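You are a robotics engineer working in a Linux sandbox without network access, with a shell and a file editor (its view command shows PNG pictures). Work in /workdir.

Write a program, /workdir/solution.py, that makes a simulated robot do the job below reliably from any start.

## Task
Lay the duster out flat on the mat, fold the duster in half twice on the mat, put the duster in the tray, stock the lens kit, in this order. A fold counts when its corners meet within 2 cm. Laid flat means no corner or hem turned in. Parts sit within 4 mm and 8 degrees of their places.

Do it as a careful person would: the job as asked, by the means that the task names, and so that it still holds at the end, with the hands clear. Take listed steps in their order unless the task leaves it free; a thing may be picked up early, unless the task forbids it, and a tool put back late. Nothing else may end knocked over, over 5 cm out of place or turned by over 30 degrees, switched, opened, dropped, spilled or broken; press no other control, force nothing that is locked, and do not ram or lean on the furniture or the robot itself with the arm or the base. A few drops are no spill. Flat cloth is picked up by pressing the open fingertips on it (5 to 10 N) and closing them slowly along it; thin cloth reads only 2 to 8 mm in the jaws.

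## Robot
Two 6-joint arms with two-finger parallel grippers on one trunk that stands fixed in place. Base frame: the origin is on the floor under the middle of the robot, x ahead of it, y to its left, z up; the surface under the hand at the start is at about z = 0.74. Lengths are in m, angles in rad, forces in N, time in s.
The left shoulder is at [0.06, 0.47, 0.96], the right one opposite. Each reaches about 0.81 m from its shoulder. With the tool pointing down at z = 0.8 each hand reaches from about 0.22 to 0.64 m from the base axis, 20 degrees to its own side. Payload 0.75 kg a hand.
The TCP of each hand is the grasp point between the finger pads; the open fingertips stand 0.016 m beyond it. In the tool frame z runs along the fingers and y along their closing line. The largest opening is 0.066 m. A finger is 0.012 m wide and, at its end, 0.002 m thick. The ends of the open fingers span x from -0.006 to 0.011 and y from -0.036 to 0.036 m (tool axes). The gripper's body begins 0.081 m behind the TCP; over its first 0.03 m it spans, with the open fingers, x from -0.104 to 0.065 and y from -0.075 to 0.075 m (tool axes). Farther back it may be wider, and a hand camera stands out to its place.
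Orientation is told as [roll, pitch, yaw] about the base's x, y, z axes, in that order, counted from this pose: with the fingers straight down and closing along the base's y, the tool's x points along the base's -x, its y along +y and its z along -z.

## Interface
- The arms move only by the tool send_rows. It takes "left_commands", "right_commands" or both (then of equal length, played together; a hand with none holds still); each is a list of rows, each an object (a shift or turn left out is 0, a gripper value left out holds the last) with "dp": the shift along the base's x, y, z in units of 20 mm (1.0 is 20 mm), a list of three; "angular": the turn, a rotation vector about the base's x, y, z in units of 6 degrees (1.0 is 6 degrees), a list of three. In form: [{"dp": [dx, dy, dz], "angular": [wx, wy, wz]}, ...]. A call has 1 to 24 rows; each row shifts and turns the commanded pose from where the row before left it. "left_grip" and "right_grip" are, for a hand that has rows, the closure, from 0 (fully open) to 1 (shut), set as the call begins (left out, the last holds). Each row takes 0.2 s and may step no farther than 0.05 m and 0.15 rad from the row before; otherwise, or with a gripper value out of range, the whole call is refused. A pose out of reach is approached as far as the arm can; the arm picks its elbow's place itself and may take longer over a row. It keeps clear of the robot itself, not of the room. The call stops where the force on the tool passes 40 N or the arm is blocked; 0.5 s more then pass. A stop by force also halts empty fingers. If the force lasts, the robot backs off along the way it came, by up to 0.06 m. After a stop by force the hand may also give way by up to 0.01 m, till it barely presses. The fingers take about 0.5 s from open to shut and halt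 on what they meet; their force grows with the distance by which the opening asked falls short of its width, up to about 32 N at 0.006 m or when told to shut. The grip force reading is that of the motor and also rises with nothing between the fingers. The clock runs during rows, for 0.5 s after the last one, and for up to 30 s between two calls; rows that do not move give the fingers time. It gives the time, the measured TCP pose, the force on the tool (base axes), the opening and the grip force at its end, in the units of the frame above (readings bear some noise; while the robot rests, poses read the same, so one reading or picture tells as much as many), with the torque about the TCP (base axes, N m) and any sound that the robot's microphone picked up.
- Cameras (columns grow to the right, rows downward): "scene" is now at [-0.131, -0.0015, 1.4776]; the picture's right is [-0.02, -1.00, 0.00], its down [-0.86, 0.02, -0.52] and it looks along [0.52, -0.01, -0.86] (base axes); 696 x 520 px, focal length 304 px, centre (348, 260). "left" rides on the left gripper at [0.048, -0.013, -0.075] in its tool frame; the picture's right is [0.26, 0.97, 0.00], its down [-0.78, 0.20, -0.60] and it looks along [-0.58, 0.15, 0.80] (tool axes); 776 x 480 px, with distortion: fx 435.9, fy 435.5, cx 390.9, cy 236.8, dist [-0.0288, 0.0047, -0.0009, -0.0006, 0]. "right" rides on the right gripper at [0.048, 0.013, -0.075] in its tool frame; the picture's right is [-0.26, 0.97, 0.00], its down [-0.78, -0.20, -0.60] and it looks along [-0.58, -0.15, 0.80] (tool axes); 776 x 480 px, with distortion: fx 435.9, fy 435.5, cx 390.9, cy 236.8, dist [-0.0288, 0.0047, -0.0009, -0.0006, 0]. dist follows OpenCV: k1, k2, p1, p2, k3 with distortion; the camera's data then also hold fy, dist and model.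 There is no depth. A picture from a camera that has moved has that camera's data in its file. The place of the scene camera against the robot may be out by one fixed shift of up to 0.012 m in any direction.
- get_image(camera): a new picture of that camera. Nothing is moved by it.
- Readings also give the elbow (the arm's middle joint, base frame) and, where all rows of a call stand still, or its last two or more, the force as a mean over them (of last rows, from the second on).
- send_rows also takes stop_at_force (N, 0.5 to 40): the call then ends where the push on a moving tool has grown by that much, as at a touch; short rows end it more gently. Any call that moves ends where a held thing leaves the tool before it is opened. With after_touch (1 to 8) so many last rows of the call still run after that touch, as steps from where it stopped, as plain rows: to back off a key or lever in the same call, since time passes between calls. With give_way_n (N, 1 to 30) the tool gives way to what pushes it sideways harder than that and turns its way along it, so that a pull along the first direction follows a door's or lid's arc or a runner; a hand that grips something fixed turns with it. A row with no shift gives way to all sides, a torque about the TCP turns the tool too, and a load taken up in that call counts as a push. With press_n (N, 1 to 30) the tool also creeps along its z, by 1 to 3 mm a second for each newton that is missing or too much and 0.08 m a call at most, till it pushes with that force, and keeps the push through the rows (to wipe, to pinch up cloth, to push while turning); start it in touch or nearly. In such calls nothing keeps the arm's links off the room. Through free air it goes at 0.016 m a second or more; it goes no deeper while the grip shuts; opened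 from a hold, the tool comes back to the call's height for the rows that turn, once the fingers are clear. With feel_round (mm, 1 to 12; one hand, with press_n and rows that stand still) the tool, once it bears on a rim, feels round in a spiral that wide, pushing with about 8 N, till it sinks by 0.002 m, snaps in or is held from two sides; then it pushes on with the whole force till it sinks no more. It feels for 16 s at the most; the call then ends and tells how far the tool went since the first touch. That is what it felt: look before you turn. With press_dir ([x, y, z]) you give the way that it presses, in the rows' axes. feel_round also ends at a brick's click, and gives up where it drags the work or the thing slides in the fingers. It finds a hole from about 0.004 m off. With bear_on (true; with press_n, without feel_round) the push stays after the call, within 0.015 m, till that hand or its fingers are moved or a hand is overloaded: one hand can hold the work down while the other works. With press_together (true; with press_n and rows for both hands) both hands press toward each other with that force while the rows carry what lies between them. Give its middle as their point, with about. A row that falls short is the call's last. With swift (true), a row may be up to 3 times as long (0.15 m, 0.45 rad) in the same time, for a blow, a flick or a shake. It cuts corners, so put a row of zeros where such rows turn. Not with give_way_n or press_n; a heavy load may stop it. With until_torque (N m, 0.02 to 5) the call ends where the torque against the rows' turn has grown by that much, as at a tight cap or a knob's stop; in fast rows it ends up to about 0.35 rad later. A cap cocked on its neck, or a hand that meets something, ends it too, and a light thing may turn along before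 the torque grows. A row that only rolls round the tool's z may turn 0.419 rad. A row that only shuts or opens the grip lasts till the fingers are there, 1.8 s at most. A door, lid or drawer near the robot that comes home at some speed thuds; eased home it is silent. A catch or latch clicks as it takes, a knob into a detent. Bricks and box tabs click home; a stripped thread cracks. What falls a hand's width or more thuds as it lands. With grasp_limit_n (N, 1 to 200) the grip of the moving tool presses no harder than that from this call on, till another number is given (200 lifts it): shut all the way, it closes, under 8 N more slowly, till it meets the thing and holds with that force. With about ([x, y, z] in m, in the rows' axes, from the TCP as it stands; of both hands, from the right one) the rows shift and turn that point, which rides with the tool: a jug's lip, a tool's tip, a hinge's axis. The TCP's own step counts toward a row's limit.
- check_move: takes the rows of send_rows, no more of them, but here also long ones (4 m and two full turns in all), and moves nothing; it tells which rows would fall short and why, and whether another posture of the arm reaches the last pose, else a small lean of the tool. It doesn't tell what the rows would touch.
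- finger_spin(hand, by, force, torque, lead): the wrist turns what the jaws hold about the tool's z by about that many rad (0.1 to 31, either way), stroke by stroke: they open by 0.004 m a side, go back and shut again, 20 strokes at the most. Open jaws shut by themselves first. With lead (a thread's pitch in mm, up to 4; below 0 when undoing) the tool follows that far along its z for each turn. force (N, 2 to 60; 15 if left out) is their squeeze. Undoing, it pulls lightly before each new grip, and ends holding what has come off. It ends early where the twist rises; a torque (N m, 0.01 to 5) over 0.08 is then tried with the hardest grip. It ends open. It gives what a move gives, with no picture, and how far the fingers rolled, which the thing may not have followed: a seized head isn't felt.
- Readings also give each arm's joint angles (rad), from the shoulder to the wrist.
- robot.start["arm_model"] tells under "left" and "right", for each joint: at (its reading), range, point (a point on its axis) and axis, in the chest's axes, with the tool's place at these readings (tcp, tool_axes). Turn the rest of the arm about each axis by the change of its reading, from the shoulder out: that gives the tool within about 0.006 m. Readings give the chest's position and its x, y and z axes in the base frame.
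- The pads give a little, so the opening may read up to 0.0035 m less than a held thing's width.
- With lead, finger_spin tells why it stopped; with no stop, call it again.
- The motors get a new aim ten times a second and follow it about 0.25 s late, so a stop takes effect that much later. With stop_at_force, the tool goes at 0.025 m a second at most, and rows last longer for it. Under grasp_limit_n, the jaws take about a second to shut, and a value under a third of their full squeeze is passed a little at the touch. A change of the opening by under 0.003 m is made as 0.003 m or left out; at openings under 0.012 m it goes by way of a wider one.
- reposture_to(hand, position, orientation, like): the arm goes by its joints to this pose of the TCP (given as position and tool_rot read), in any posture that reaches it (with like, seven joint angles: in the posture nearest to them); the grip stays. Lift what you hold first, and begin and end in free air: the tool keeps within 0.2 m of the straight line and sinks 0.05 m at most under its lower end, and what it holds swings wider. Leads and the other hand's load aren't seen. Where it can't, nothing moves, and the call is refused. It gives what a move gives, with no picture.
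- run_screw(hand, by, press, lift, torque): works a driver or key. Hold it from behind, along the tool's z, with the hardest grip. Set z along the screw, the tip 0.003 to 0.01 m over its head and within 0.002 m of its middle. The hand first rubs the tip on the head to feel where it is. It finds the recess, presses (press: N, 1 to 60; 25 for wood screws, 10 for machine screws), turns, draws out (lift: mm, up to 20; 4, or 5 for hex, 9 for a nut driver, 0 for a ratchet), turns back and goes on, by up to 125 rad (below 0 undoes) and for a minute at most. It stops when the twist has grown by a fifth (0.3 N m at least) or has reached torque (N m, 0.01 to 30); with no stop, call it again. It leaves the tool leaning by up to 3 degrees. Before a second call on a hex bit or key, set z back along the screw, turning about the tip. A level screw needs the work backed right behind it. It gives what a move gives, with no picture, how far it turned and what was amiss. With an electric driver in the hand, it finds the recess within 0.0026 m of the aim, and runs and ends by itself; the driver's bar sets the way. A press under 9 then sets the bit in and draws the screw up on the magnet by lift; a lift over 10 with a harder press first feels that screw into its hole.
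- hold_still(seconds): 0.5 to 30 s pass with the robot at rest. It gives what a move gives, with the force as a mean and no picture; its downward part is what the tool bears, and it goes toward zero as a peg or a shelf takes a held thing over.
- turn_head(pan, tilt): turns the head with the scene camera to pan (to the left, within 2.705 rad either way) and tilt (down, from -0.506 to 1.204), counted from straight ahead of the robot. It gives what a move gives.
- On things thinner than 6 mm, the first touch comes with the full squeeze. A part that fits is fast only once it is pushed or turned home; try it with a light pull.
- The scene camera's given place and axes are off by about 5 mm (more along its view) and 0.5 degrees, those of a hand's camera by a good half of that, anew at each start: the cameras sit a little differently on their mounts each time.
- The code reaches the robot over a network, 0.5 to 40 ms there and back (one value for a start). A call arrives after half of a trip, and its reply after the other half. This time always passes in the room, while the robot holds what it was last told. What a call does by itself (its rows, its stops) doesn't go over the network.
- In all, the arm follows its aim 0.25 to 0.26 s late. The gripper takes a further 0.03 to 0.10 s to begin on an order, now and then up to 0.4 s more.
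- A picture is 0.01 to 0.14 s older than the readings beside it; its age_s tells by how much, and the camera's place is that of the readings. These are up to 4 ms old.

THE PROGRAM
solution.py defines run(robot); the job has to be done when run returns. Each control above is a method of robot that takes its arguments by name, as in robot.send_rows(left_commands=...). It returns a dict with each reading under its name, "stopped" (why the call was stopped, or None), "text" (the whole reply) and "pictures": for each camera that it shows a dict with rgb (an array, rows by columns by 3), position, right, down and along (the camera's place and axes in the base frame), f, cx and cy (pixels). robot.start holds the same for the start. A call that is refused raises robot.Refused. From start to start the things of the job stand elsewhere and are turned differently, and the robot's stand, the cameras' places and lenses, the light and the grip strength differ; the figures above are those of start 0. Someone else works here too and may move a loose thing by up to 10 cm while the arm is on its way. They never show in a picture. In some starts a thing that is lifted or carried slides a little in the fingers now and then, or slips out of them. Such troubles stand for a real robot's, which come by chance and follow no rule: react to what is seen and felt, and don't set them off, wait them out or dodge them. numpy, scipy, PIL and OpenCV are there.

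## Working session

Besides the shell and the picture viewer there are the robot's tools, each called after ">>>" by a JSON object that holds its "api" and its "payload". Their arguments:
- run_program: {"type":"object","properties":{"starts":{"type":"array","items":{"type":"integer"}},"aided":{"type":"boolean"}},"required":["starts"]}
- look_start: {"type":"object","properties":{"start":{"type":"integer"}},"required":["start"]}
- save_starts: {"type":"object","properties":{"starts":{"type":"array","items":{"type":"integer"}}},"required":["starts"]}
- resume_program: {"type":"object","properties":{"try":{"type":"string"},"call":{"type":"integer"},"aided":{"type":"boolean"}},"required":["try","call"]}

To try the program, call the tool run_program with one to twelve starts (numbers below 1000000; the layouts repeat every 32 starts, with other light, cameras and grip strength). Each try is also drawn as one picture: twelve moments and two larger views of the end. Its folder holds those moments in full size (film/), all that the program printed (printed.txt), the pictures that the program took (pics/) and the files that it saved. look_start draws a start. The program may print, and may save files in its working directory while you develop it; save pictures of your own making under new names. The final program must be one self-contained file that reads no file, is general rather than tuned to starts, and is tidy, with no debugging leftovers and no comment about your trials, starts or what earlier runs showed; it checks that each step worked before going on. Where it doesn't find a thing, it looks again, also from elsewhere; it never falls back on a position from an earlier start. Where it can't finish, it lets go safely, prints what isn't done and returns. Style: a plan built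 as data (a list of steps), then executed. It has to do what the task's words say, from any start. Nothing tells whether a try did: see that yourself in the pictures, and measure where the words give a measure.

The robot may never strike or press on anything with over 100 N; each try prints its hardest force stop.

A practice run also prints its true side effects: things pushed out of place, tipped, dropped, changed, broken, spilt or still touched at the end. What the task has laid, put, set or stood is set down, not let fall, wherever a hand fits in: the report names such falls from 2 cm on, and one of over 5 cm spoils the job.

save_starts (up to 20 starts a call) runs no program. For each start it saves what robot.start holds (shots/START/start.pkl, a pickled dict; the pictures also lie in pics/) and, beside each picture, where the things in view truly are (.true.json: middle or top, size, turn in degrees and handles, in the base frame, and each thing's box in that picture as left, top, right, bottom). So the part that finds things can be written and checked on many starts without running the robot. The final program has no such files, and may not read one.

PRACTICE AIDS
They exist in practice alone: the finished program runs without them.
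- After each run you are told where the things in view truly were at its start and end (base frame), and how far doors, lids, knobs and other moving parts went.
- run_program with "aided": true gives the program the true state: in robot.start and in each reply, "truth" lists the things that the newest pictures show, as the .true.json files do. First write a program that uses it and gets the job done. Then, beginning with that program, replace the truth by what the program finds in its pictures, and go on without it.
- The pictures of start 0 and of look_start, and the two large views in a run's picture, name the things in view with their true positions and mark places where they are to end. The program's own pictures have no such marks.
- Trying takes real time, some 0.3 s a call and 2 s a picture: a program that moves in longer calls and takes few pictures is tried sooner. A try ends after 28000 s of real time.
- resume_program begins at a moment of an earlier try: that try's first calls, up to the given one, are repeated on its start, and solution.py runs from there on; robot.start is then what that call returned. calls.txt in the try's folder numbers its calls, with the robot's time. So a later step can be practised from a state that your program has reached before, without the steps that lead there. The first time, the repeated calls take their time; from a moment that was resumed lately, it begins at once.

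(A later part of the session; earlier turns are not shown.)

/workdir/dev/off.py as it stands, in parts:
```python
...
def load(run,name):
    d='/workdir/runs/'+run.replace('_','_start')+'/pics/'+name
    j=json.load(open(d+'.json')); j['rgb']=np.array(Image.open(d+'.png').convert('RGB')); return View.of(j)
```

```bash
cd /workdir; cat src/50_spread.py
```

```text
# ---------------------------------------------------------------- spreading the duster

def duster_outline(rig, mat, note=""):
    """The duster's outline on the table, as the scene camera sees it."""
    view = rig.look("scene")
    chart = view.from_above(mat, 0.33, 0.0015, TABLE + 0.002)
    mask = largest(opened(duster_mask(chart.rgb), 3))
    if mask.sum() < 500:
        raise Failed("the duster is not in sight")
    outline = outline_of(chart, mask)
    vp(view, chart, f"{note} A={area_of(outline):.4f}", [tip.point for tip in tips_of(outline)])  #D
    return outline


def area_of(outline):
    return cv2.contourArea(outline.astype(np.float32))


def hanging_shape(rig, hands):
    """How far the duster hangs below the fingertips, and the area that it spans."""
    top = np.mean([rig.tips(hand) for hand in hands], axis=0)
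    view = rig.look("scene")
    frame = [top + [0, y, z] for y, z in [(-0.25, 0.02), (0.25, 0.02), (0.25, -0.55), (-0.25, -0.55)]]
    below = cv2.fillConvexPoly(np.zeros(view.rgb.shape[:2]), view.project(frame).round().astype(np.int32), 1) > 0
    pixels = pixels_of(largest(opened(duster_mask(view.rgb), 2) & below))
    if len(pixels) < 50:
        return SIDE, 0.0
    rays = view.rays(pixels)
    points = view.position + rays * (top[0] - view.position[0]) / rays[:, :1]
    area = area_of(cv2.convexHull(points[:, 1:].astype(np.float32)))
    save("s", view.rgb[0:360, 170:530], [view.project(c) - [170, 0] for c in own()], f"D={top[2] - points[:, 2].min():.3f} A={area:.3f} {[off_corner(rig.tips(h)) for h in hands]}")  #D
    return np.clip(top[2] - points[:, 2].min(), 0.15, 0.43), area


def hands_holding(rig):
    return [hand for hand in HANDS if holding(rig, hand)]


def clear_of_tray(mat, point):
    return point[1] > mat[1] - MAT_HALF[1] + 0.015 and point[0] > mat[0] - MAT_HALF[0] - 0.015


def take_an_end(rig, mat, outline):
    """Pinch any end of the duster with the left hand, or else its middle with the hand that gets there."""
    options = [(tip.angle + Hold.across(tip).wrist("left")[0] + 30 * rig.random.random(), tip)
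               for tip in tips_of(outline, bluntest=160)
               if clear_of_tray(mat, tip.point) and Hold.across(tip).wrist("left")]
    if options:
        pinch(rig, {"left": Hold.across(min(options, key=lambda option: option[0])[1])})
        return
    middle = max(grid_round(outline.mean(0), [0.06, 0.06], [0.01, 0.01]),
                 key=lambda p: cv2.pointPolygonTest(outline.astype(np.float32), p.tolist(), True))
    for hand in HANDS:
        wrist = wrist_for(hand, middle, bearing(hand, middle), 20)
        if wrist:
            close_on(rig, {hand: middle}, {hand: wrist[1:]}, PINCH_OPENING)
            return
    raise Failed("the duster is out of reach")


def hand_over(rig, mat):
    """Trail the duster out with the left hand and take its trailing tip, if there is room with the right."""
    landing = np.array([mat[0] - 0.15, min(mat[1] - 0.12, 0.135)])
    way = towards(45)
    rig.move({"left": [tips_at(rig.tips("left"), max(0.95, rig.tips("left")[2]), rig.pose("left")[3]),
                       tips_at([landing[0] + 0.02, 0.16], 1.23, -45, 50)]})
    rig.stay(["left"], rows=4)
    length, _ = hanging_shape(rig, ["left"])
    pulled = length - 0.11
    rig.move({"left": [tips_at(landing - 0.05 * way, TABLE + length + 0.04, -45, 40),
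                       tips_at(landing + 0.04 * way, TABLE + length - 0.07, -45, 30),
                       tips_at(landing + pulled * way, TABLE + 0.06, -30, 10)]}, step=0.03)
    for _ in range(6):
        if not holding(rig, "left"):
            return
        outline = duster_outline(rig, mat, "trailed")
        end = outline[np.argmin(outline @ way)]
        short = (landing - end) @ way
        if short < 0.015 and clear_of_tray(mat, end - 0.015):
            break
        pulled += np.clip(short, 0.02, 0.045)
        rig.move({"left": tips_at(landing + pulled * way, TABLE + 0.06, -30, 10)}, step=0.02)
    tips = [tip for tip in tips_of(outline, bluntest=150) if (tip.point - end) @ way < 0.03]
    hold = Hold.across(min(tips, key=lambda tip: (tip.point - end) @ way + 0.0004 * tip.angle, default=Tip(end, -way, 90)))
    log("HANDOVER", hold.tip.point, norm(hold.tip.point - rig.tips("left")[:2]), hold.wrist("right"), off_corner(hold.tip.point))  #D
    if norm(hold.tip.point - rig.tips("left")[:2]) > 0.26 and hold.wrist("right"):
        pinch(rig, {"right": hold})
        return
    set_down(rig, ["left"])
    if hold.wrist("left"):
        pinch(rig, {"left": hold})


def abreast(rig, hands, y, width, x, z, tilt, lean=None):
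    """Poses for the hands on a line across the table, the right one at y."""
    poses = {}
    for hand in hands:
        pose = rig.pose(hand)
        p = (x, y + width if hand == "left" else y)
        yaw = 85 if hand == "right" or pose[3] > bearing(hand, pose) + 20 else -90
        poses[hand] = tips_at(p, z, yaw, tilt, bearing(hand, p) if lean is None else lean)
    return poses


def carry(rig, hands, y, width, stations, **options):
    poses = [abreast(rig, hands, y, width, *station) for station in stations]
    rig.move({hand: [pose[hand] for pose in poses] for hand in hands}, **options)


def hang(rig, mat, hands):
    """Hang the duster taut from the hands. Returns its width, depth and area."""
    width = min(span(rig), 0.40) - 0.01 if len(hands) == 2 else 0.0
    hung = abreast(rig, hands, min(mat[1] - 0.14, 0.06), width, mat[0] - 0.04, 1.15 if width else 1.2, 35)
    rig.move({hand: [rig.pose(hand) + np.r_[0.10 * UP, 0, 0, 0], hung[hand]] for hand in hands})
    if width:
        width = stretch(rig, 0.43) - 0.006
    else:
        rig.stay(hands, rows=4)
    return (width, *hanging_shape(rig, hands))


def farthest_x(y):
    """How far ahead the right hand gets at y when it is raised."""
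    return SHOULDER["right"][0] + np.sqrt(0.755 ** 2 - (y - SHOULDER["right"][1]) ** 2)


def lay(rig, hands, y, width, depth, touch, ending):
    """Let the hanging cloth touch down at x = touch and trail it towards the robot through the last stations."""
    touch = min(touch, farthest_x(y))
    log("LAY", width, depth, y, touch)  #D
    carry(rig, hands, y, width, [(touch, TABLE + depth + 0.04, 35), (touch - 0.06, TABLE + depth - 0.03, 35), *ending],
          step=0.025)


def next_corner(rig, outline):
    """The trailing tip that most likely ends the hem that starts in the right hand."""
    held = rig.tips("right")[:2]
    options = []
    for tip in tips_of(outline):
        hem = tip.point - held
        if hem[0] > 0.1 and norm(hem) > 0.2 and Hold.across(tip).wrist("left"):
            options.append((max(0, abs(norm(hem) - SIDE + 0.015) - 0.015) * 1000
                            + 0.5 * abs(tip.angle - 90) + 0.5 * heading(hem), tip))
    log("NEXT", [(cost, tip.point, norm(tip.point - held), tip.angle, off_corner(tip.point)) for cost, tip in options])  #D
    return min(options, key=lambda option: option[0])[1] if options else None


def take_next_corner(rig, mat, hands, width, depth):
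    """Lay the hanging cloth down, and take its trailing corner with the left hand."""
    y = np.clip(max(mat[1] - 0.15, 0.03), mat[1] - 0.18, mat[1] + 0.25 - width)
    near = mat[0] - MAT_HALF[0]
    rest = max(0.02, depth - 0.24)
    lay(rig, hands, y, width, depth, near + depth + 0.07, [(near + 0.03, TABLE + rest + 0.03, 25), (near, TABLE + rest, 25)])
    if "left" in hands:
        set_down(rig, ["left"])
    rig.park(["left"])
    if holding(rig, "right"):
        corner = next_corner(rig, duster_outline(rig, mat, "laid"))
        if corner is None:
            set_down(rig, ["right"])
        else:
            pinch(rig, {"left": Hold.across(corner)})


def lay_over_edge(rig, mat, width, depth):
    """Trail the hanging cloth out till its held hem is past the table's edge, where it unfurls when let go."""
    edge = mat[0] - MAT_HALF[0] - 0.025
    lay(rig, HANDS, mat[1] - 0.16, width, depth, edge + 0.40,
        [(edge + 0.03, TABLE + 0.08, 10), (edge - 0.04, TABLE + 0.06, 20, 180), (edge - 0.04, TABLE + 0.016, 30, 180)])
    rig.stay(HANDS, grip=dict.fromkeys(HANDS, 0.03))
    rig.shift({hand: np.array([0.04, 0, 0.08]) for hand in HANDS})


def far_corners(outline):
    """The left and right end of the far hem, or None."""
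    middle = outline.mean(0)
    options = []
    for left, right in permutations(tips_of(outline, bluntest=145), 2):
        hem = left.point - right.point
        ahead = towards(heading(hem) - 90)
        if 0.22 < norm(hem) < 0.34 and ahead[0] > 0.75 and (left.point - middle) @ ahead > 0.03:
            options.append((abs(norm(hem) - SIDE) * 1000 + 0.5 * (abs(left.angle - 90) + abs(right.angle - 90))
                            + 500 * np.max((outline - left.point) @ ahead), left, right))
    return min(options, key=lambda option: option[0])[1:] if options else None


def far_hem_holds(corners):
    """Holds at both ends of the far hem, in pleats that run along it."""
    along = unit(corners[0].point - corners[1].point)
    ahead = towards(heading(along) - 90)
    return {hand: Hold(Tip(tip.point, unit(ahead + SIDE_OF[hand] * along), 90), heading(along),
                       -0.005 * ahead - 0.02 * SIDE_OF[hand] * along) for hand, tip in zip(HANDS, corners)}


def lies_square(mat, outline, corners):
    """Whether the cloth has its full width from the far hem to the table's edge."""
    hem = corners[0].point - corners[1].point
    on_table = outline[outline[:, 0] > mat[0] - MAT_HALF[0] - 0.015]
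    box = cv2.minAreaRect(on_table.astype(np.float32))[1]
    log("SQUARE", norm(hem), area_of(on_table) / np.prod(box), box)  #D
    return norm(hem) > SIDE - 0.025 and area_of(on_table) > 0.92 * np.prod(box) and min(box) > 0.17


def draw_onto_mat(rig, mat):
    """Pull the duster onto the mat by its far corners."""
    for _ in range(10):
        rig.park()
        corners = far_corners(duster_outline(rig, mat, "draw"))
        if corners is None:
            return
        strokes = {}
        for hand, tip in zip(HANDS, corners):
            goal = mat + [SIDE - MAT_HALF[0] + 0.004, -0.034 + SIDE_OF[hand] * (SIDE / 2 - 0.003)]
            strokes[hand] = (tip.point - [0.009, 0.009 * SIDE_OF[hand]], goal - tip.point)
        if max(norm(shift) for _, shift in strokes.values()) < 0.01:
            return
        start, shift = strokes["right"]
        share = next((share for share in np.arange(1, 0.25, -0.05) if stroke_wrist("right", start, share * shift)), 0)
        log("DRAW", strokes, share)  #D
        if share * norm(shift) > 0.02:
            drag(rig, {hand: (start, share * shift) for hand, (start, shift) in strokes.items()})
        else:
            (_, ahead), (start, shift) = sorted(strokes.values(), key=lambda stroke: norm(stroke[1]))
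            drag(rig, {"left": (start, shift * min(1, 1 - (norm(ahead) - 0.02) / norm(shift)))})


@dataclass
class Sheet:
    """The four-sided figure that an outline follows; corners run far left, far right, near right, near left."""
    corners: np.ndarray
    gaps: np.ndarray
    waviness: float

    @classmethod
    def of(cls, outline):
        box = cv2.boxPoints(cv2.minAreaRect(outline.astype(np.float32))).astype(float)
        box = box[np.argsort(-wrap(heading((box - box.mean(0)).T) + 90))]
        corners = np.roll(box, -np.argmax(box @ [1, 1]), 0)
        for tolerance in (0.015, 0.005):
            lines = []
            for start, end in zip(corners, np.roll(corners, -1, 0)):
                along = unit(end - start)
                s, d = ((outline - start) @ np.c_[along, along[::-1] * [-1, 1]]).T
                near = (np.abs(d) < tolerance) & (s > 0.012) & (s < norm(end - start) - 0.012)
                slope, offset = np.polyfit(s[near], d[near], 1) if near.sum() > 15 else (0, 0)
                normal = along[::-1] * [-1, 1] - slope * along
                lines.append(np.r_[normal, normal @ start + offset])
            lines = np.array(lines)
            corners = np.array([np.linalg.solve(lines[[i - 1, i], :2], lines[[i - 1, i], 2]) for i in range(4)])
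        return cls(corners, np.array([norm(outline - corner, axis=1).min() for corner in corners]),
                   np.abs(outline @ lines[:, :2].T - lines[:, 2]).min(1).max())

    @property
    def sides(self):
        return norm(np.roll(self.corners, -1, 0) - self.corners, axis=1)


def sheet_seen(rig, mat, note=""):
    rig.park()
    sheet = Sheet.of(duster_outline(rig, mat, note))
    log("SHEET", note, sheet.corners, sheet.sides, sheet.gaps, sheet.waviness, [off_corner(c) for c in sheet.corners])  #D
    return sheet


def has_shape(sheet, mat, width, depth, leeway):
    """Whether the sheet is a plain rectangle of that size on the mat."""
    return (np.all(np.abs(sheet.sides - [width, depth] * 2) < leeway) and max(sheet.gaps.max(), sheet.waviness) < 0.016
            and np.all(np.abs(sheet.corners - mat) < MAT_HALF + 0.015))


def lies_flat(rig, mat):
    return has_shape(sheet_seen(rig, mat, "flat?"), mat, SIDE, SIDE, 0.014)


def spread(rig, mat):
    """Pass the duster from corner to corner till it hangs open, trail it out, and draw it onto the mat."""
    corner_tried = drawn = False
    for _ in range(45):
        hands = hands_holding(rig)
        log("ROUND", rig.state["time"], _calls[0], hands, corner_tried)  #D
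        rig.park([hand for hand in HANDS if hand not in hands])
        if hands == ["left"]:
            hand_over(rig, mat)
            corner_tried = False
        elif hands:
            width, depth, area = hang(rig, mat, hands)
            if hands_holding(rig) != hands:
                continue
            if len(hands) == 2 and area > 0.078:
                lay_over_edge(rig, mat, width, depth)
                drawn = False
            elif len(hands) == 2 and (corner_tried or width < 0.2):
                let_go(rig, ["right"])
            else:
                take_next_corner(rig, mat, hands, width, depth)
                corner_tried = len(hands) == 2
        else:
            outline = duster_outline(rig, mat, "free")
            corners = far_corners(outline) if area_of(outline) > 0.042 else None
            if corners and not drawn and lies_square(mat, outline, corners):
                draw_onto_mat(rig, mat)
                drawn = True
                if lies_flat(rig, mat):
                    return
            elif corners and all(hold.wrist(hand) for hand, hold in far_hem_holds(corners).items()):
                pinch(rig, far_hem_holds(corners))
            else:
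                take_an_end(rig, mat, outline)
    raise Failed("the duster would not lie flat")
```

```bash
cd /workdir; cat src/20_pictures.py src/60_fold.py src/85_tray.py src/90_plan.py; ls dev; ls pics | head -50
```

```text
# ---------------------------------------------------------------- pictures

@dataclass
class View:
    """A picture with its camera; the columns of axes are right, down and along."""
    rgb: np.ndarray
    position: np.ndarray
    axes: np.ndarray
    lens: np.ndarray
    distortion: np.ndarray

    @classmethod
    def of(cls, picture):
        lens = [[picture["f"], 0, picture["cx"] - 0.5],
                [0, picture.get("fy", picture["f"]), picture["cy"] - 0.5], [0, 0, 1]]
        return cls(np.ascontiguousarray(picture["rgb"]), np.array(picture["position"], float),
                   np.column_stack([picture["right"], picture["down"], picture["along"]]),
                   np.array(lens, float), np.array(picture.get("dist", np.zeros(5)), float))

    def moved(self, twist, pivot):
        rotation = turn(twist[:3])
        return View(self.rgb, pivot + twist[3:] + rotation @ (self.position - pivot),
                    rotation @ self.axes, self.lens, self.distortion)

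    def in_frame(self, origin, axes):
        return View(self.rgb, (self.position - origin) @ axes, axes.T @ self.axes, self.lens, self.distortion)

    def project(self, points):
        local = (np.asarray(points, float) - self.position) @ self.axes
        depth = np.maximum(local[..., 2], 1e-4)
        x, y = local[..., 0] / depth, local[..., 1] / depth
        k1, k2, p1, p2, k3 = self.distortion
        r2 = np.minimum(x * x + y * y, 3)
        gain = 1 + r2 * (k1 + r2 * (k2 + r2 * k3))
        x, y = (x * gain + 2 * p1 * x * y + p2 * (r2 + 2 * x * x),
                y * gain + 2 * p2 * x * y + p1 * (r2 + 2 * y * y))
        return np.stack([x, y], -1) * self.lens.diagonal()[:2] + self.lens[:2, 2]

    def rays(self, pixels):
        pixels = np.asarray(pixels, float)
        flat = cv2.undistortPoints(pixels.reshape(-1, 1, 2), self.lens, self.distortion)
        return flat.reshape(pixels.shape) @ self.axes[:, :2].T + self.axes[:, 2]

    def on_plane(self, pixels, z=TABLE):
        rays = self.rays(pixels)
        return self.position + rays * (z - self.position[2]) / rays[..., 2:]

    def from_above(self, centre, half, cell, z=TABLE):
        """The plane at height z round centre, as a map with +x up and +y to the left."""
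        steps = half - (np.arange(round(2 * half / cell)) + 0.5) * cell
        grid = np.stack(np.broadcast_arrays(centre[0] + steps[:, None], centre[1] + steps, z), -1)
        pixels = np.clip(self.project(grid), -1e4, 1e4).astype(np.float32)
        return Map(cv2.remap(self.rgb, pixels[..., 0], pixels[..., 1], cv2.INTER_CUBIC),
                   np.asarray(centre[:2]) + half - cell / 2, cell)


@dataclass
class Map:
    rgb: np.ndarray
    origin: np.ndarray
    cell: float

    def places(self, pixels):
        return self.origin - np.asarray(pixels)[..., ::-1] * self.cell

    def pixels(self, places):
        return ((self.origin - np.asarray(places)[..., :2]) / self.cell)[..., ::-1]


def channels(rgb):
    return cv2.split(cv2.GaussianBlur(rgb, (0, 0), 0.8).astype(np.float32) + 1)


def grown(mask, size):
    return cv2.dilate(mask.astype(np.uint8), np.ones((size, size))) > 0


def opened(mask, size):
    return cv2.morphologyEx(mask.astype(np.uint8), cv2.MORPH_OPEN, np.ones((size, size))) > 0


def largest(mask):
    count, labels, stats, _ = cv2.connectedComponentsWithStats(mask.astype(np.uint8))
    return labels == 1 + np.argmax(stats[1:, 4]) if count > 1 else mask


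def pixels_of(mask):
    return np.argwhere(mask)[:, ::-1].astype(float)


def sample(mask, pixels):
    """The mask's values at these pixels; False outside the picture."""
    columns, rows = np.moveaxis(np.clip(np.round(pixels), -1, mask.shape[::-1]).astype(int) + 1, -1, 0)
    return np.pad(mask, 1)[rows, columns]


def duster_mask(rgb):
    r, g, b = channels(rgb)
    return (r - b > 0.30 * r) & (r > g) & (g > 0.62 * r) & (g - b > 0.2 * r) & (r > 50)


@dataclass
class Tip:
    """A convex corner of the cloth's outline."""
    point: np.ndarray
    outward: np.ndarray
    angle: float


def outline_of(chart, mask, spacing=0.002):
    """The mask's outer border as evenly spaced places."""
    contours, _ = cv2.findContours(mask.astype(np.uint8), cv2.RETR_EXTERNAL, cv2.CHAIN_APPROX_NONE)
    border = chart.places(max(contours, key=len)[:, 0])
    border = gaussian_filter1d(border, 1.5, axis=0, mode="wrap")
    border = np.vstack([border, border[:1]])
    along = np.r_[0, np.cumsum(norm(np.diff(border, axis=0), axis=1))]
    even = np.arange(0, along[-1], spacing)
    return np.column_stack([np.interp(even, along, coordinate) for coordinate in border.T])


def tips_of(outline, arm=13, bluntest=140):
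    """The corners of an outline, each measured between the points arm steps before and after it."""
    before, after = np.roll(outline, arm, 0) - outline, np.roll(outline, -arm, 0) - outline
    sense = np.sign(cv2.contourArea(outline.astype(np.float32), oriented=True))
    angles = sense * (heading(before.T) - heading(after.T)) % 360
    sharpest = minimum_filter1d(angles, arm + 1, mode="wrap")
    return [Tip(outline[i], -unit(unit(before[i]) + unit(after[i])), angles[i])
            for i in np.flatnonzero((angles == sharpest) & (angles < bluntest))]


def mat_mask(rgb):
    r, g, b = channels(rgb)
    return largest(opened((b > 1.08 * g) & (b > 1.3 * r) & (b > 50), 3))


def mat_border(rgb):
    """Pixels where the mat meets the bare table."""
    r, g, b = channels(rgb)
    mat = mat_mask(rgb)
    bare = opened((g > 1.03 * b) & (g > 0.97 * r) & (g > 60), 5)
    border = mat & grown(~mat, 3) & grown(bare, 9) & ~grown(duster_mask(rgb), 17)
    pixels = pixels_of(border)
    return pixels[::max(1, len(pixels) // 150)]


def off_border(view, pixels, mat):
    """How far, in pixels, seen points are from the mat's outline."""
    points = view.on_plane(pixels)
    gap = np.max(np.abs(points[:, :2] - mat) - MAT_HALF, axis=1)
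    sight = points - view.position
    return gap * view.lens[0, 0] * -sight[:, 2] / np.sum(sight ** 2, axis=1)


# ---------------------------------------------------------------- folding

FOLD_OPENING = 0.056


def look_closely(rig, points, wrists):
    """A picture from each hand of its point on the table."""
    rig.rise(points, 0.83)
    rig.move({hand: viewpoint(point, TABLE + 0.02, *wrists[hand]) for hand, point in points.items()},
             grip=dict.fromkeys(points, FULL_OPENING))
    rig.stay(points)
    return {hand: rig.look(hand) for hand in points}


def corner_in(view, point, outward):
    """The cloth's outermost place near a point."""
    chart = view.from_above(point - 0.02 * unit(outward), 0.04, 0.0005, TABLE + 0.002)
    places = chart.places(pixels_of(largest(opened(duster_mask(chart.rgb), 3))))
    if len(places) < 200:
        raise Failed("the duster is not where it was")
    corner = places[np.argsort(places @ outward)[-6:]].mean(0)
    save("p", chart.rgb, chart.pixels(np.array([point, corner])), f"{off_corner(corner)}"); log("CORNER", point, corner, ((corner - own()[off_corner(corner)[0], :2]) * 1000).round(1))  #D
    return corner


def side_middles(rig, sheet, wrists):
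    """The middles of the sheet's left and right side, each from its hand's close looks at the ends."""
    ends = {hand: [] for hand in HANDS}
    for picks in ({"left": 0, "right": 2}, {"left": 3, "right": 1}):
        views = look_closely(rig, {hand: sheet.corners[i] for hand, i in picks.items()}, wrists)
        for hand, i in picks.items():
            outward = sum(unit(sheet.corners[i] - sheet.corners[(i + step) % 4]) for step in (-1, 1))
            ends[hand].append(corner_in(views[hand], sheet.corners[i], outward))
    return {hand: np.mean(ends[hand], axis=0) for hand in HANDS}


def border_in(view, point, outward, z=TABLE + 0.001):
    """Where the cloth ends, on a line through a point near its border."""
    line = point + np.arange(-0.025, 0.02, 0.0003)[:, None] * outward
    cloth = sample(duster_mask(view.rgb), view.project(np.c_[line, np.full(len(line), z)]))
    if not cloth.any() or cloth[-1]:
        raise Failed("the duster's edge is not where it was")
    return line[np.flatnonzero(cloth)[-1]]


def land_on_border(rig, hand, point, outward, wrist, depth):
    """Press the fingertips down that far inside the cloth's border, as it lies when they hold it flat."""
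    def aim(_):
        p, axes = rig.tool(hand)
        view, z = rig.look(hand), (p + lowest_edge(axes))[2]
        borders = [border_in(view, point + side * axes[:2, 1], outward, z) for side in (-0.02, 0.02)]
        c = p + lowest_edge(axes); save("h", view.rgb[::-1, ::-1][130:480, 160:620], [np.array([775 - 160, 479 - 130]) - view.project(q) for q in [c + axes[:, 1] * rig.width(hand) / 2, c - axes[:, 1] * rig.width(hand) / 2] + [at(q, z) for q in borders]], f"{[round((q - c[:2]) @ outward * 1000, 1) for q in borders]}"); log("AIM", hand, z, [round((q - c[:2]) @ outward * 1000, 1) for q in borders])  #D
        return np.mean(borders, axis=0) - depth * outward

    touch_down(rig, {hand: point - depth * outward}, {hand: wrist}, FOLD_OPENING, 0.0015, aim)


def crest_poses(right, along, width, z, wrists, lean=(0, 0)):
    """Poses with the fingertips on a level line that starts at the right hand; wrists are (turn, tilt) against it."""
    return {hand: leant(tips_at(right + width * towards(along) * (hand == "left"), z, along + wrists[hand][0],
                                wrists[hand][1], along), np.array(lean)) for hand in HANDS}


def trail_down(rig, along, end, way, run, wrists, over):
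    """Lift the held crest till the cloth hangs free, turn it to the heading along, and trail it down.

    The right hand travels in the direction way for the length run, and ends over end.
    """
    right, line = rig.tips("right")[:2], (rig.tips("left") - rig.tips("right"))[:2]
    width, begun = norm(line) + 0.002, heading(line)
    stations = [crest_poses(right, begun, width, 0.92, wrists)]
    stations += [crest_poses(right + share * (end - run * way - right), begun + share * (along - begun), width, 0.92, wrists)
                 for share in np.linspace(0, 1, 7)[1:]]
    rig.move({hand: [station[hand] for station in stations] for hand in HANDS}, step=0.025)
    log("HUNG", own(), span(rig), width, [rig.width(h) for h in HANDS]); sv(rig, "hung")  #D
    require_hold(rig)
    course = [(1, 0.145, 0), (0.75, 0.118, 0.25), (0.45, 0.075, 0.6), (0.2, 0.035, 0.9), (0, 0.012, 1)]
    stations = [crest_poses(end - share * run * way, along, width, TABLE + height, wrists, -tilt * over * way)
                for share, height, tilt in course]
    rig.move({hand: [station[hand] for station in stations] for hand in HANDS}, step=0.015)
    rig.move(stations[-1])
    log("DOWN", _calls[0], own(), span(rig))  #D
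    rig.stay(HANDS, grip=dict.fromkeys(HANDS, 0.02))
    rig.shift({hand: at(0.02 * way, 0.012) for hand in HANDS}, step=0.01)
    rig.rise(HANDS, 0.86)


def heading_across(sheet):
    return heading(np.sum(sheet.corners * [[1], [-1], [-1], [1]], axis=0))


def side_spots(rig, sheet, wrists):
    """The places on the sheet's left and right border that lie halfway along them."""
    middles = side_middles(rig, sheet, wrists)
    views = look_closely(rig, middles, wrists)
    return {hand: border_in(views[hand], middles[hand], SIDE_OF[hand] * towards(heading_across(sheet))) for hand in HANDS}


def require_hold(rig, hands=HANDS):
    if not all(holding(rig, hand) for hand in hands):
        raise Failed("the duster slipped")


def fold_once(rig, mat):
    """Lift the duster by its middle and lay it down doubled, with the crease on the right."""
    sheet = sheet_seen(rig, mat, "before")
    along = heading_across(sheet)
    reach = wrist_for("right", sheet.corners[1:3].mean(0) + 0.012 * towards(along), along, 0)
    if reach is None:
        raise Failed("the duster is out of reach")
    wrists = {"left": (along, 10), "right": (along, max(reach[2], 10))}
    borders = side_spots(rig, sheet, wrists)
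    waiting = HANDS
    for depth in (0.011, 0.014, 0.017):
        touch_down(rig, {hand: borders[hand] - depth * SIDE_OF[hand] * towards(along) for hand in waiting},
                   wrists, FOLD_OPENING, 0.003)
        waiting = shut_on(rig, waiting)
        if not waiting:
            break
    require_hold(rig)
    near = mat[0] - MAT_HALF[0] + 0.02
    reached = SHOULDER["left"][1] - np.sqrt(0.70 ** 2 - (near + span(rig) - SHOULDER["left"][0]) ** 2)
    end = np.array([near, max(mat[1] - MAT_HALF[1] + 0.03, reached)])
    trail_down(rig, 0, end, towards(-90), min(0.2, 0.285 - end[1]), {"left": (0, 10), "right": (0, 10)}, 20)


def lies_doubled(rig, mat):
    return has_shape(sheet_seen(rig, mat, "doubled?"), mat, SIDE / 2, SIDE, 0.018)


def slide(rig, hand, shift):
    """Slide the pressed fingertips along the table."""
    goal = rig.tips(hand)[:2] + shift
    for _ in range(4):
        way = goal - rig.tips(hand)[:2]
        if way @ unit(shift) < 0.002:
            break
        rig.shift({hand: at(way, 0)}, step=0.005, bear_on=True, **PRESS)
    log("SLID", (rig.tips(hand)[:2] - goal + shift) * 1000, own())  #D


def take_border(rig, hand, point, outward, wrist, depth):
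    for deeper in (0, 0.0015, 0.003):
        land_on_border(rig, hand, point, outward, wrist, depth + deeper)
        if not shut_on(rig, [hand]):
            return
    raise Failed("the duster's edge could not be pinched")


def fold_twice(rig, mat):
    """Lift the doubled duster by its crease and its lower hem, and lay it down in four."""
    sheet = sheet_seen(rig, mat, "once")
    along = heading_across(sheet)
    across = towards(along)
    wrists = {"left": (along - 180, 30), "right": (along, 32)}
    borders = side_spots(rig, sheet, wrists)
    rig.move({"left": viewpoint(borders["left"] + 0.04 * across, TABLE + 0.03, along - 180, 40)})
    take_border(rig, "right", borders["right"] - 0.008 * across, -across, wrists["right"], 0.005)
    # The upper layer is pushed back, so that the left hand gets the lower one, which then carries both.
    touch_down(rig, {"left": borders["left"] - 0.018 * across}, wrists, FULL_OPENING, 0.005)
    slide(rig, "left", -0.027 * across)
    rig.shift({"left": at(0.01 * across, 0.03)})
    take_border(rig, "left", borders["left"] + 0.004 * across, across, wrists["left"], 0.009)
    end = np.array([mat[0] - 0.13, rig.tips("right")[1]])
    trail_down(rig, 90, end, towards(180), 0.2, {"left": (-180, -35), "right": (0, 35)}, 8)


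def lies_quartered(rig, mat):
    return has_shape(sheet_seen(rig, mat, "quartered?"), mat, SIDE / 2, SIDE / 2, 0.022)


# ---------------------------------------------------------------- putting the duster in the tray

BAY, BAY_HALF = np.array([-0.140, 0.0]), 0.103
INTO_BAY = [(-0.08, 0.04, 0.805, 95), (-0.04, -0.008, 0.80, 120), (0.02, -0.036, 0.79, 135), (0.061, -0.053, 0.757, 135)]


def rack_seen(rig, mat):
    for again in (False, True):
        rack = take_stock(rig, mat, [], again)[0]
        if rack is not None:
            return rack
    raise Failed("the tray was not found")


def put_in_tray(rig, mat):
    """Draw the folded duster over the tray's rim by the corner where its creases meet, which binds all layers."""
    rack = rack_seen(rig, mat)
    sheet = sheet_seen(rig, mat, "twice")
    inward = unit(sheet.corners[0] - sheet.corners[2])
    reach = wrist_for("right", sheet.corners[2] + 0.025 * inward, heading(inward), 0)
    if reach is None:
        raise Failed("the duster is out of reach")
    wrists = {"right": reach[1:]}
    for depth in (0.016, 0.02, 0.024):
        corner = corner_in(look_closely(rig, {"right": sheet.corners[2]}, wrists)["right"], sheet.corners[2], -inward)
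        touch_down(rig, {"right": corner + depth * inward}, wrists, FOLD_OPENING, 0.004)
        if not shut_on(rig, RIGHT):
            break
    require_hold(rig, RIGHT)
    log("TAKEN", gaps())  #D
    start = rig.tips("right")[:2]
    poses = [tips_at(start - 0.007 * inward, 0.785, *reach[1:]), tips_at(start - [0.02, 0.05], 0.80, reach[1] + 20)]
    poses += [tips_at(placed(BAY + [[x, y]], rack)[0, 0], z, rack[3] + yaw) for x, y, z, yaw in INTO_BAY]
    rig.move({"right": poses}, step=0.015)
    rig.move({"right": poses[-1]})
    let_go(rig, RIGHT, 0.02)


def lies_in_tray(rig, mat):
    rack = rack_seen(rig, mat)
    middle = placed(BAY[None], rack)[0, 0, :2]
    outline = duster_outline(rig, middle, "in tray?")
    offsets = (outline - middle) @ np.c_[towards(rack[3]), towards(rack[3] + 90)]
    log("INTRAY", np.abs(offsets).max(0), area_of(outline), gaps())  #D
    return np.abs(offsets).max() < BAY_HALF + 0.02 and 0.018 < area_of(outline) < 0.031


# ---------------------------------------------------------------- the job

@dataclass
class Step:
    """A step of the job; check tells whether it has worked, and begun is the step to go back to if it is spoilt."""
    name: str
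    act: callable
    check: callable
    begun: int


def make_plan():
    plan = [Step("lay the duster out flat", spread, lies_flat, 0),
            Step("fold the duster once", fold_once, lies_doubled, 0),
            Step("fold the duster again", fold_twice, lies_quartered, 0),
            Step("put the duster in the tray", put_in_tray, lies_in_tray, 0)]
    for part in KIT:
        plan.append(Step(f"stock the {part.name}", partial(stock, part=part), partial(is_stocked, part=part), len(plan)))
    return plan


def succeeds(rig, action, mat):
    try:
        return action(rig, mat) not in (False,)
    except (Failed, rig.robot.Refused) as trouble:
        print(trouble)
        log("TROUBLE", _calls[0], str(trouble)[:300])  #D
        return False


def execute(rig, mat, plan):
    """Work through the plan; returns the steps that are not done."""
    index, setbacks = 0, 0
    while index < len(plan) and setbacks < 6:
        step = plan[index]
        log("STEP", step.name, rig.state["time"], _calls[0])  #D
        if succeeds(rig, step.act, mat) and succeeds(rig, step.check, mat):
            log("DONE", step.name, rig.state["time"], _calls[0], gaps())  #D
            if index + 1 == STOP_AFTER: return []  #D
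            index += 1
            continue
        log("FAILED", step.name, rig.state["time"], _calls[0], gaps())  #D
        setbacks += 1
        if setbacks > SETBACKS: return plan[index:]  #D
        if index > step.begun and (hands_holding(rig) or not succeeds(rig, plan[index - 1].check, mat)):
            index = step.begun
    return plan[index:]


def run(robot):
    rig = Rig(robot)
    mat = survey(rig)
    log("CAL", mat.tolist(), {k: v.round(5).tolist() for k, v in rig.errors.items()}); pickle.dump((mat, rig.errors), open("cal.pkl", "wb"))  #D
    for step in execute(rig, mat, make_plan()):
        print("not done:", step.name)
c.py
cal.py
e1.py
e2.py
e3.py
e4.py
e5.py
e6.py
e7.py
e8.py
grid.py
grips.py
job1.py
k1.py
k2.py
l.sh
lays.py
lib0.py
lib1.py
lib2.py
lib3.py
m.py
mont.py
off.py
r.sh
slide.py
t1.py
tri.py
vis1.py
w1.py
x1.py
x2.py
x3.py
x4.py
x5.py
x6.py
x7.py
xl.py
y0.py
y1.py
y2.py
y3.py
y4.py
y5.py
y6.py
y7.py
z1.py
z2.py
z3.py
z4.py
z5.py
z6.py
z7.py
z8.py
a.png
b.png
l0.png
m0.png
m1.png
```

```bash
cd /workdir; cat dev/m.py dev/r.sh dev/l.sh; dev/r.sh 067 | cut -c1-260; ls runs | grep 067; ls shots | head -40 | tr '\n' ' '
```

```text
import sys,glob,os,re
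from PIL import Image, ImageDraw
# m.py run cols width prefixes [first last] : montage in shooting order; cols=0 gives one row per start
run,cols,w,pre=sys.argv[1],int(sys.argv[2]),int(sys.argv[3]),sys.argv[4].split(',')
lo,hi=(int(sys.argv[5]),int(sys.argv[6])) if len(sys.argv)>5 else (0,999)
ds=[d for r in run.split(',') for d in sorted(glob.glob('/workdir/runs/'+(r+'_*' if '_' not in r else r.replace('_','_start'))),key=lambda d:int(d.split('start')[1]))]
num=lambda f:int(f[-7:-4])
rows=[sorted([f for p in pre for f in glob.glob(f'{d}/{p}_[0-9][0-9][0-9].png') if lo<=num(f)<=hi],key=num) for d in ds]
if cols: rows=[r[i:i+cols] for r in rows for i in range(0,len(r),cols)]
rows=[r for r in rows if r]
def load(f):
    im=Image.open(f).convert('RGB'); im=im.resize((w,int(im.size[1]*w/im.size[0])),Image.LANCZOS)
    ImageDraw.Draw(im).text((3,2),f.split('start')[1].replace('/',' ')[:-4],fill=(255,0,255)); return im
ims=[[load(f) for f in r] for r in rows]; hs=[max(i.size[1] for i in r) for r in ims]
W=Image.new('RGB',(w*max(map(len,rows)),sum(hs)))
for y,r in enumerate(ims):
    for x,im in enumerate(r): W.paste(im,(x*w,sum(hs[:y])))
W.save('/workdir/pics/a.png'); print(W.size)
#!/bin/bash
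# r.sh RUN : one-line history per start
cd /workdir/runs; for d in $(ls -d $1_start* | sort -t t -k3 -n); do echo -n "${d#*start}: "; python3 - $d <<'PY'
import sys,re
out=[]
for l in open(sys.argv[1]+'/log.txt'):
    l=l.strip()
    if l.startswith('ROUND'): out.append({'[]':'-',"['left']":'L',"['right']":'R'}.get(l[l.index('['):l.index(']')+1],'B'))
    elif re.match(r'pic s_\d+ D=',l) and out and out[-1]=='B': out[-1]+=re.search(r'A=0\.(\d+)',l).group(1)
    elif l.startswith('DRAW') and out[-1]!='d': out.append('d')
    elif l.startswith(('DONE','FAILED')):
        m=re.match(r'(\w+) (.*?) ([\d.]+) (\d+) (.*)',l); out.append(f"\n     {m[1]} {m[2].split()[0]}..{m[2].split()[-1]} t{float(m[3]):.0f} c{m[4]} {m[5]}")
    elif l.startswith(('TROUBLE','AssertionError')) or 'Error' in l: out.append('<'+l[:150]+'>')
print(' '.join(out))
PY
done
#!/bin/bash
# l.sh RUN_START [max lines] [width] : log without picture lines, capped
grep -v '  pic' /workdir/runs/${1/_/_start}/log.txt | cut -c1-${3:-230} | head -${2:-70}
0: - L B042 B084 - B092 - B084 - B088 - d - B093 - d <TypeError: 'NoneType' object is not subscriptable>
1: - L L B043 B080 - B090 - d 
     DONE lay..flat t279 c209 [[310.0, 314.0, 436.0], 0.97, 0.755] 
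     FAILED fold..once t337 c251 [[21.0, 317.0, 324.0], 0.51, 0.758]
2: - L L B048 B093 - B101 - B104 - d - L B066 B086 - L B058 B051 L L B048 B067 L B038 B064 L B055 <AssertionError: too many calls>
3: - L L L L B077 B053 L B036 - L B035 - - - L B053 B090 - R B056 - L B037 - L L B044 - L <AssertionError: too many calls>
4: - L L B029 B061 L B048 B096 - B094 - d <TypeError: 'NoneType' object is not subscriptable>
5: - L B043 B093 - L B045 B050 L L L L B040 R B055 B068 L L B045 B082 - L L B042 - L L L L <AssertionError: too many calls>
6: - - L L B049 - L L L L L L L L B042 B101 - B094 - d - L B056 B080 - B096 - d 
     DONE lay..flat t832 c612 [[311.0, 314.0, 443.0], 0.97, 0.757] <AssertionError: too many calls>
8: - L L B046 B075 L B046 B050 L L B045 B080 - d <TypeError: 'NoneType' object is not subscriptable>
12: - L L L B050 L B045 B026 R B064 B078 - R B056 R B050 B077 L B060 B082 - L B041 B063 L B049 B084 - L <AssertionError: too many calls>
30: - L B048 - L L L L L L L L L L B044 R B048 B096 - L L L B036 B093 - L L <AssertionError: too many calls>
067_start0
067_start1
067_start12
067_start2
067_start3
067_start30
067_start4
067_start5
067_start6
067_start8
0 1 10 11 12 13 14 15 16 17 18 19 2 20 21 22 23 24 25 26 27 28 29 3 30 31 4 5 6 7 8 9 
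```

```bash
cd /workdir; python3 - <<'E'
import cv2,glob,numpy as np,json
ims=[]
for s in range(16):
    f=sorted(glob.glob(f'shots/{s}/pics/*scene.png'))
    if not f: continue
    im=cv2.imread(f[0]); t=json.load(open(f[0].replace('.png','.true.json')))
    t=t if isinstance(t,list) else t.get('things',t)
    d=[x for x in t if x['name']=='duster']
    if not d: continue
    b=d[0].get('box'); 
    cx,cy=int((b[0]+b[2])/2),int((b[1]+b[3])/2)
    c=cv2.resize(im[max(0,cy-55):cy+55,max(0,cx-70):cx+70],(350,275),interpolation=cv2.INTER_CUBIC); cv2.putText(c,str(s),(3,20),0,0.6,(255,255,255)); ims.append(c)
    if s==0: print(d[0])
while len(ims)%4: ims.append(ims[0]*0)
cv2.imwrite('pics/a.png',np.vstack([np.hstack(ims[i:i+4]) for i in range(0,len(ims),4)]))
E
```

```text
{'name': 'duster', 'centre': [0.465, 0.035, 0.756], 'corners': [[0.449, -0.105, 0.743], [0.477, -0.115, 0.741], [0.514, 0.131, 0.749], [0.442, 0.126, 0.747]], 'top_z': 0.803, 'own_corners': [[0.46, 0.122, 0.741], [0.512, 0.048, 0.754], [0.449, -0.105, 0.743], [0.418, 0.025, 0.745]], 'lies_open': 0.19, 'box': [300, 202, 380, 232]}
```

View /workdir/pics/a.png

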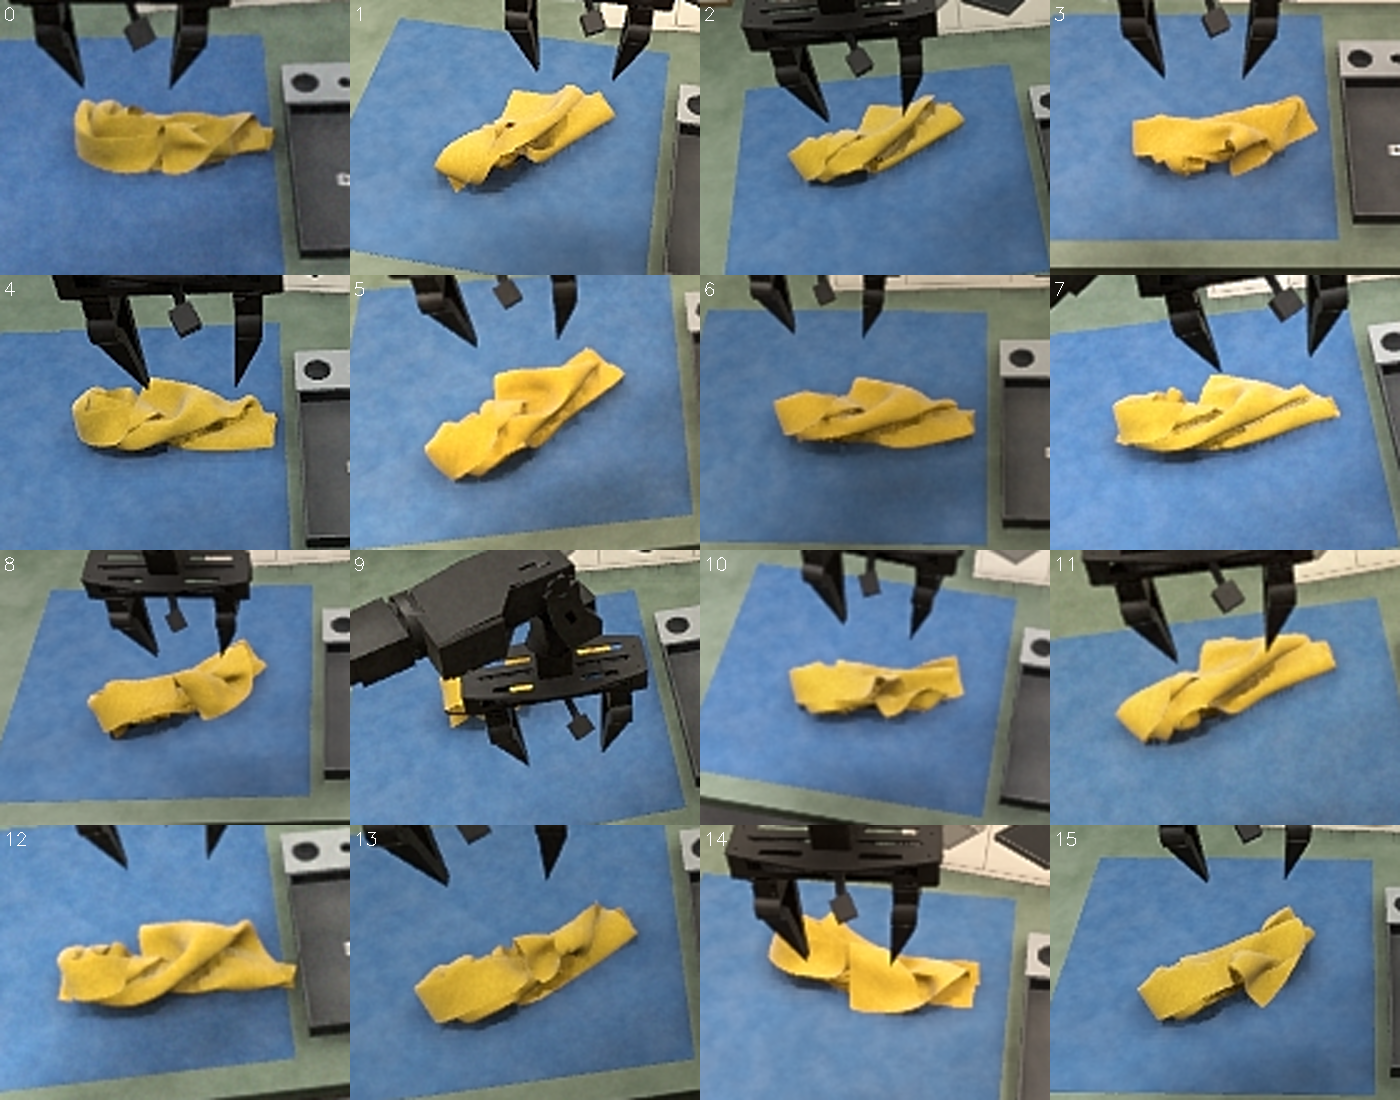

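```bash
cd /workdir; python3 dev/m.py 067_0,067_1,067_4 9 200 v,s
```

```text
(1800, 1800)
```

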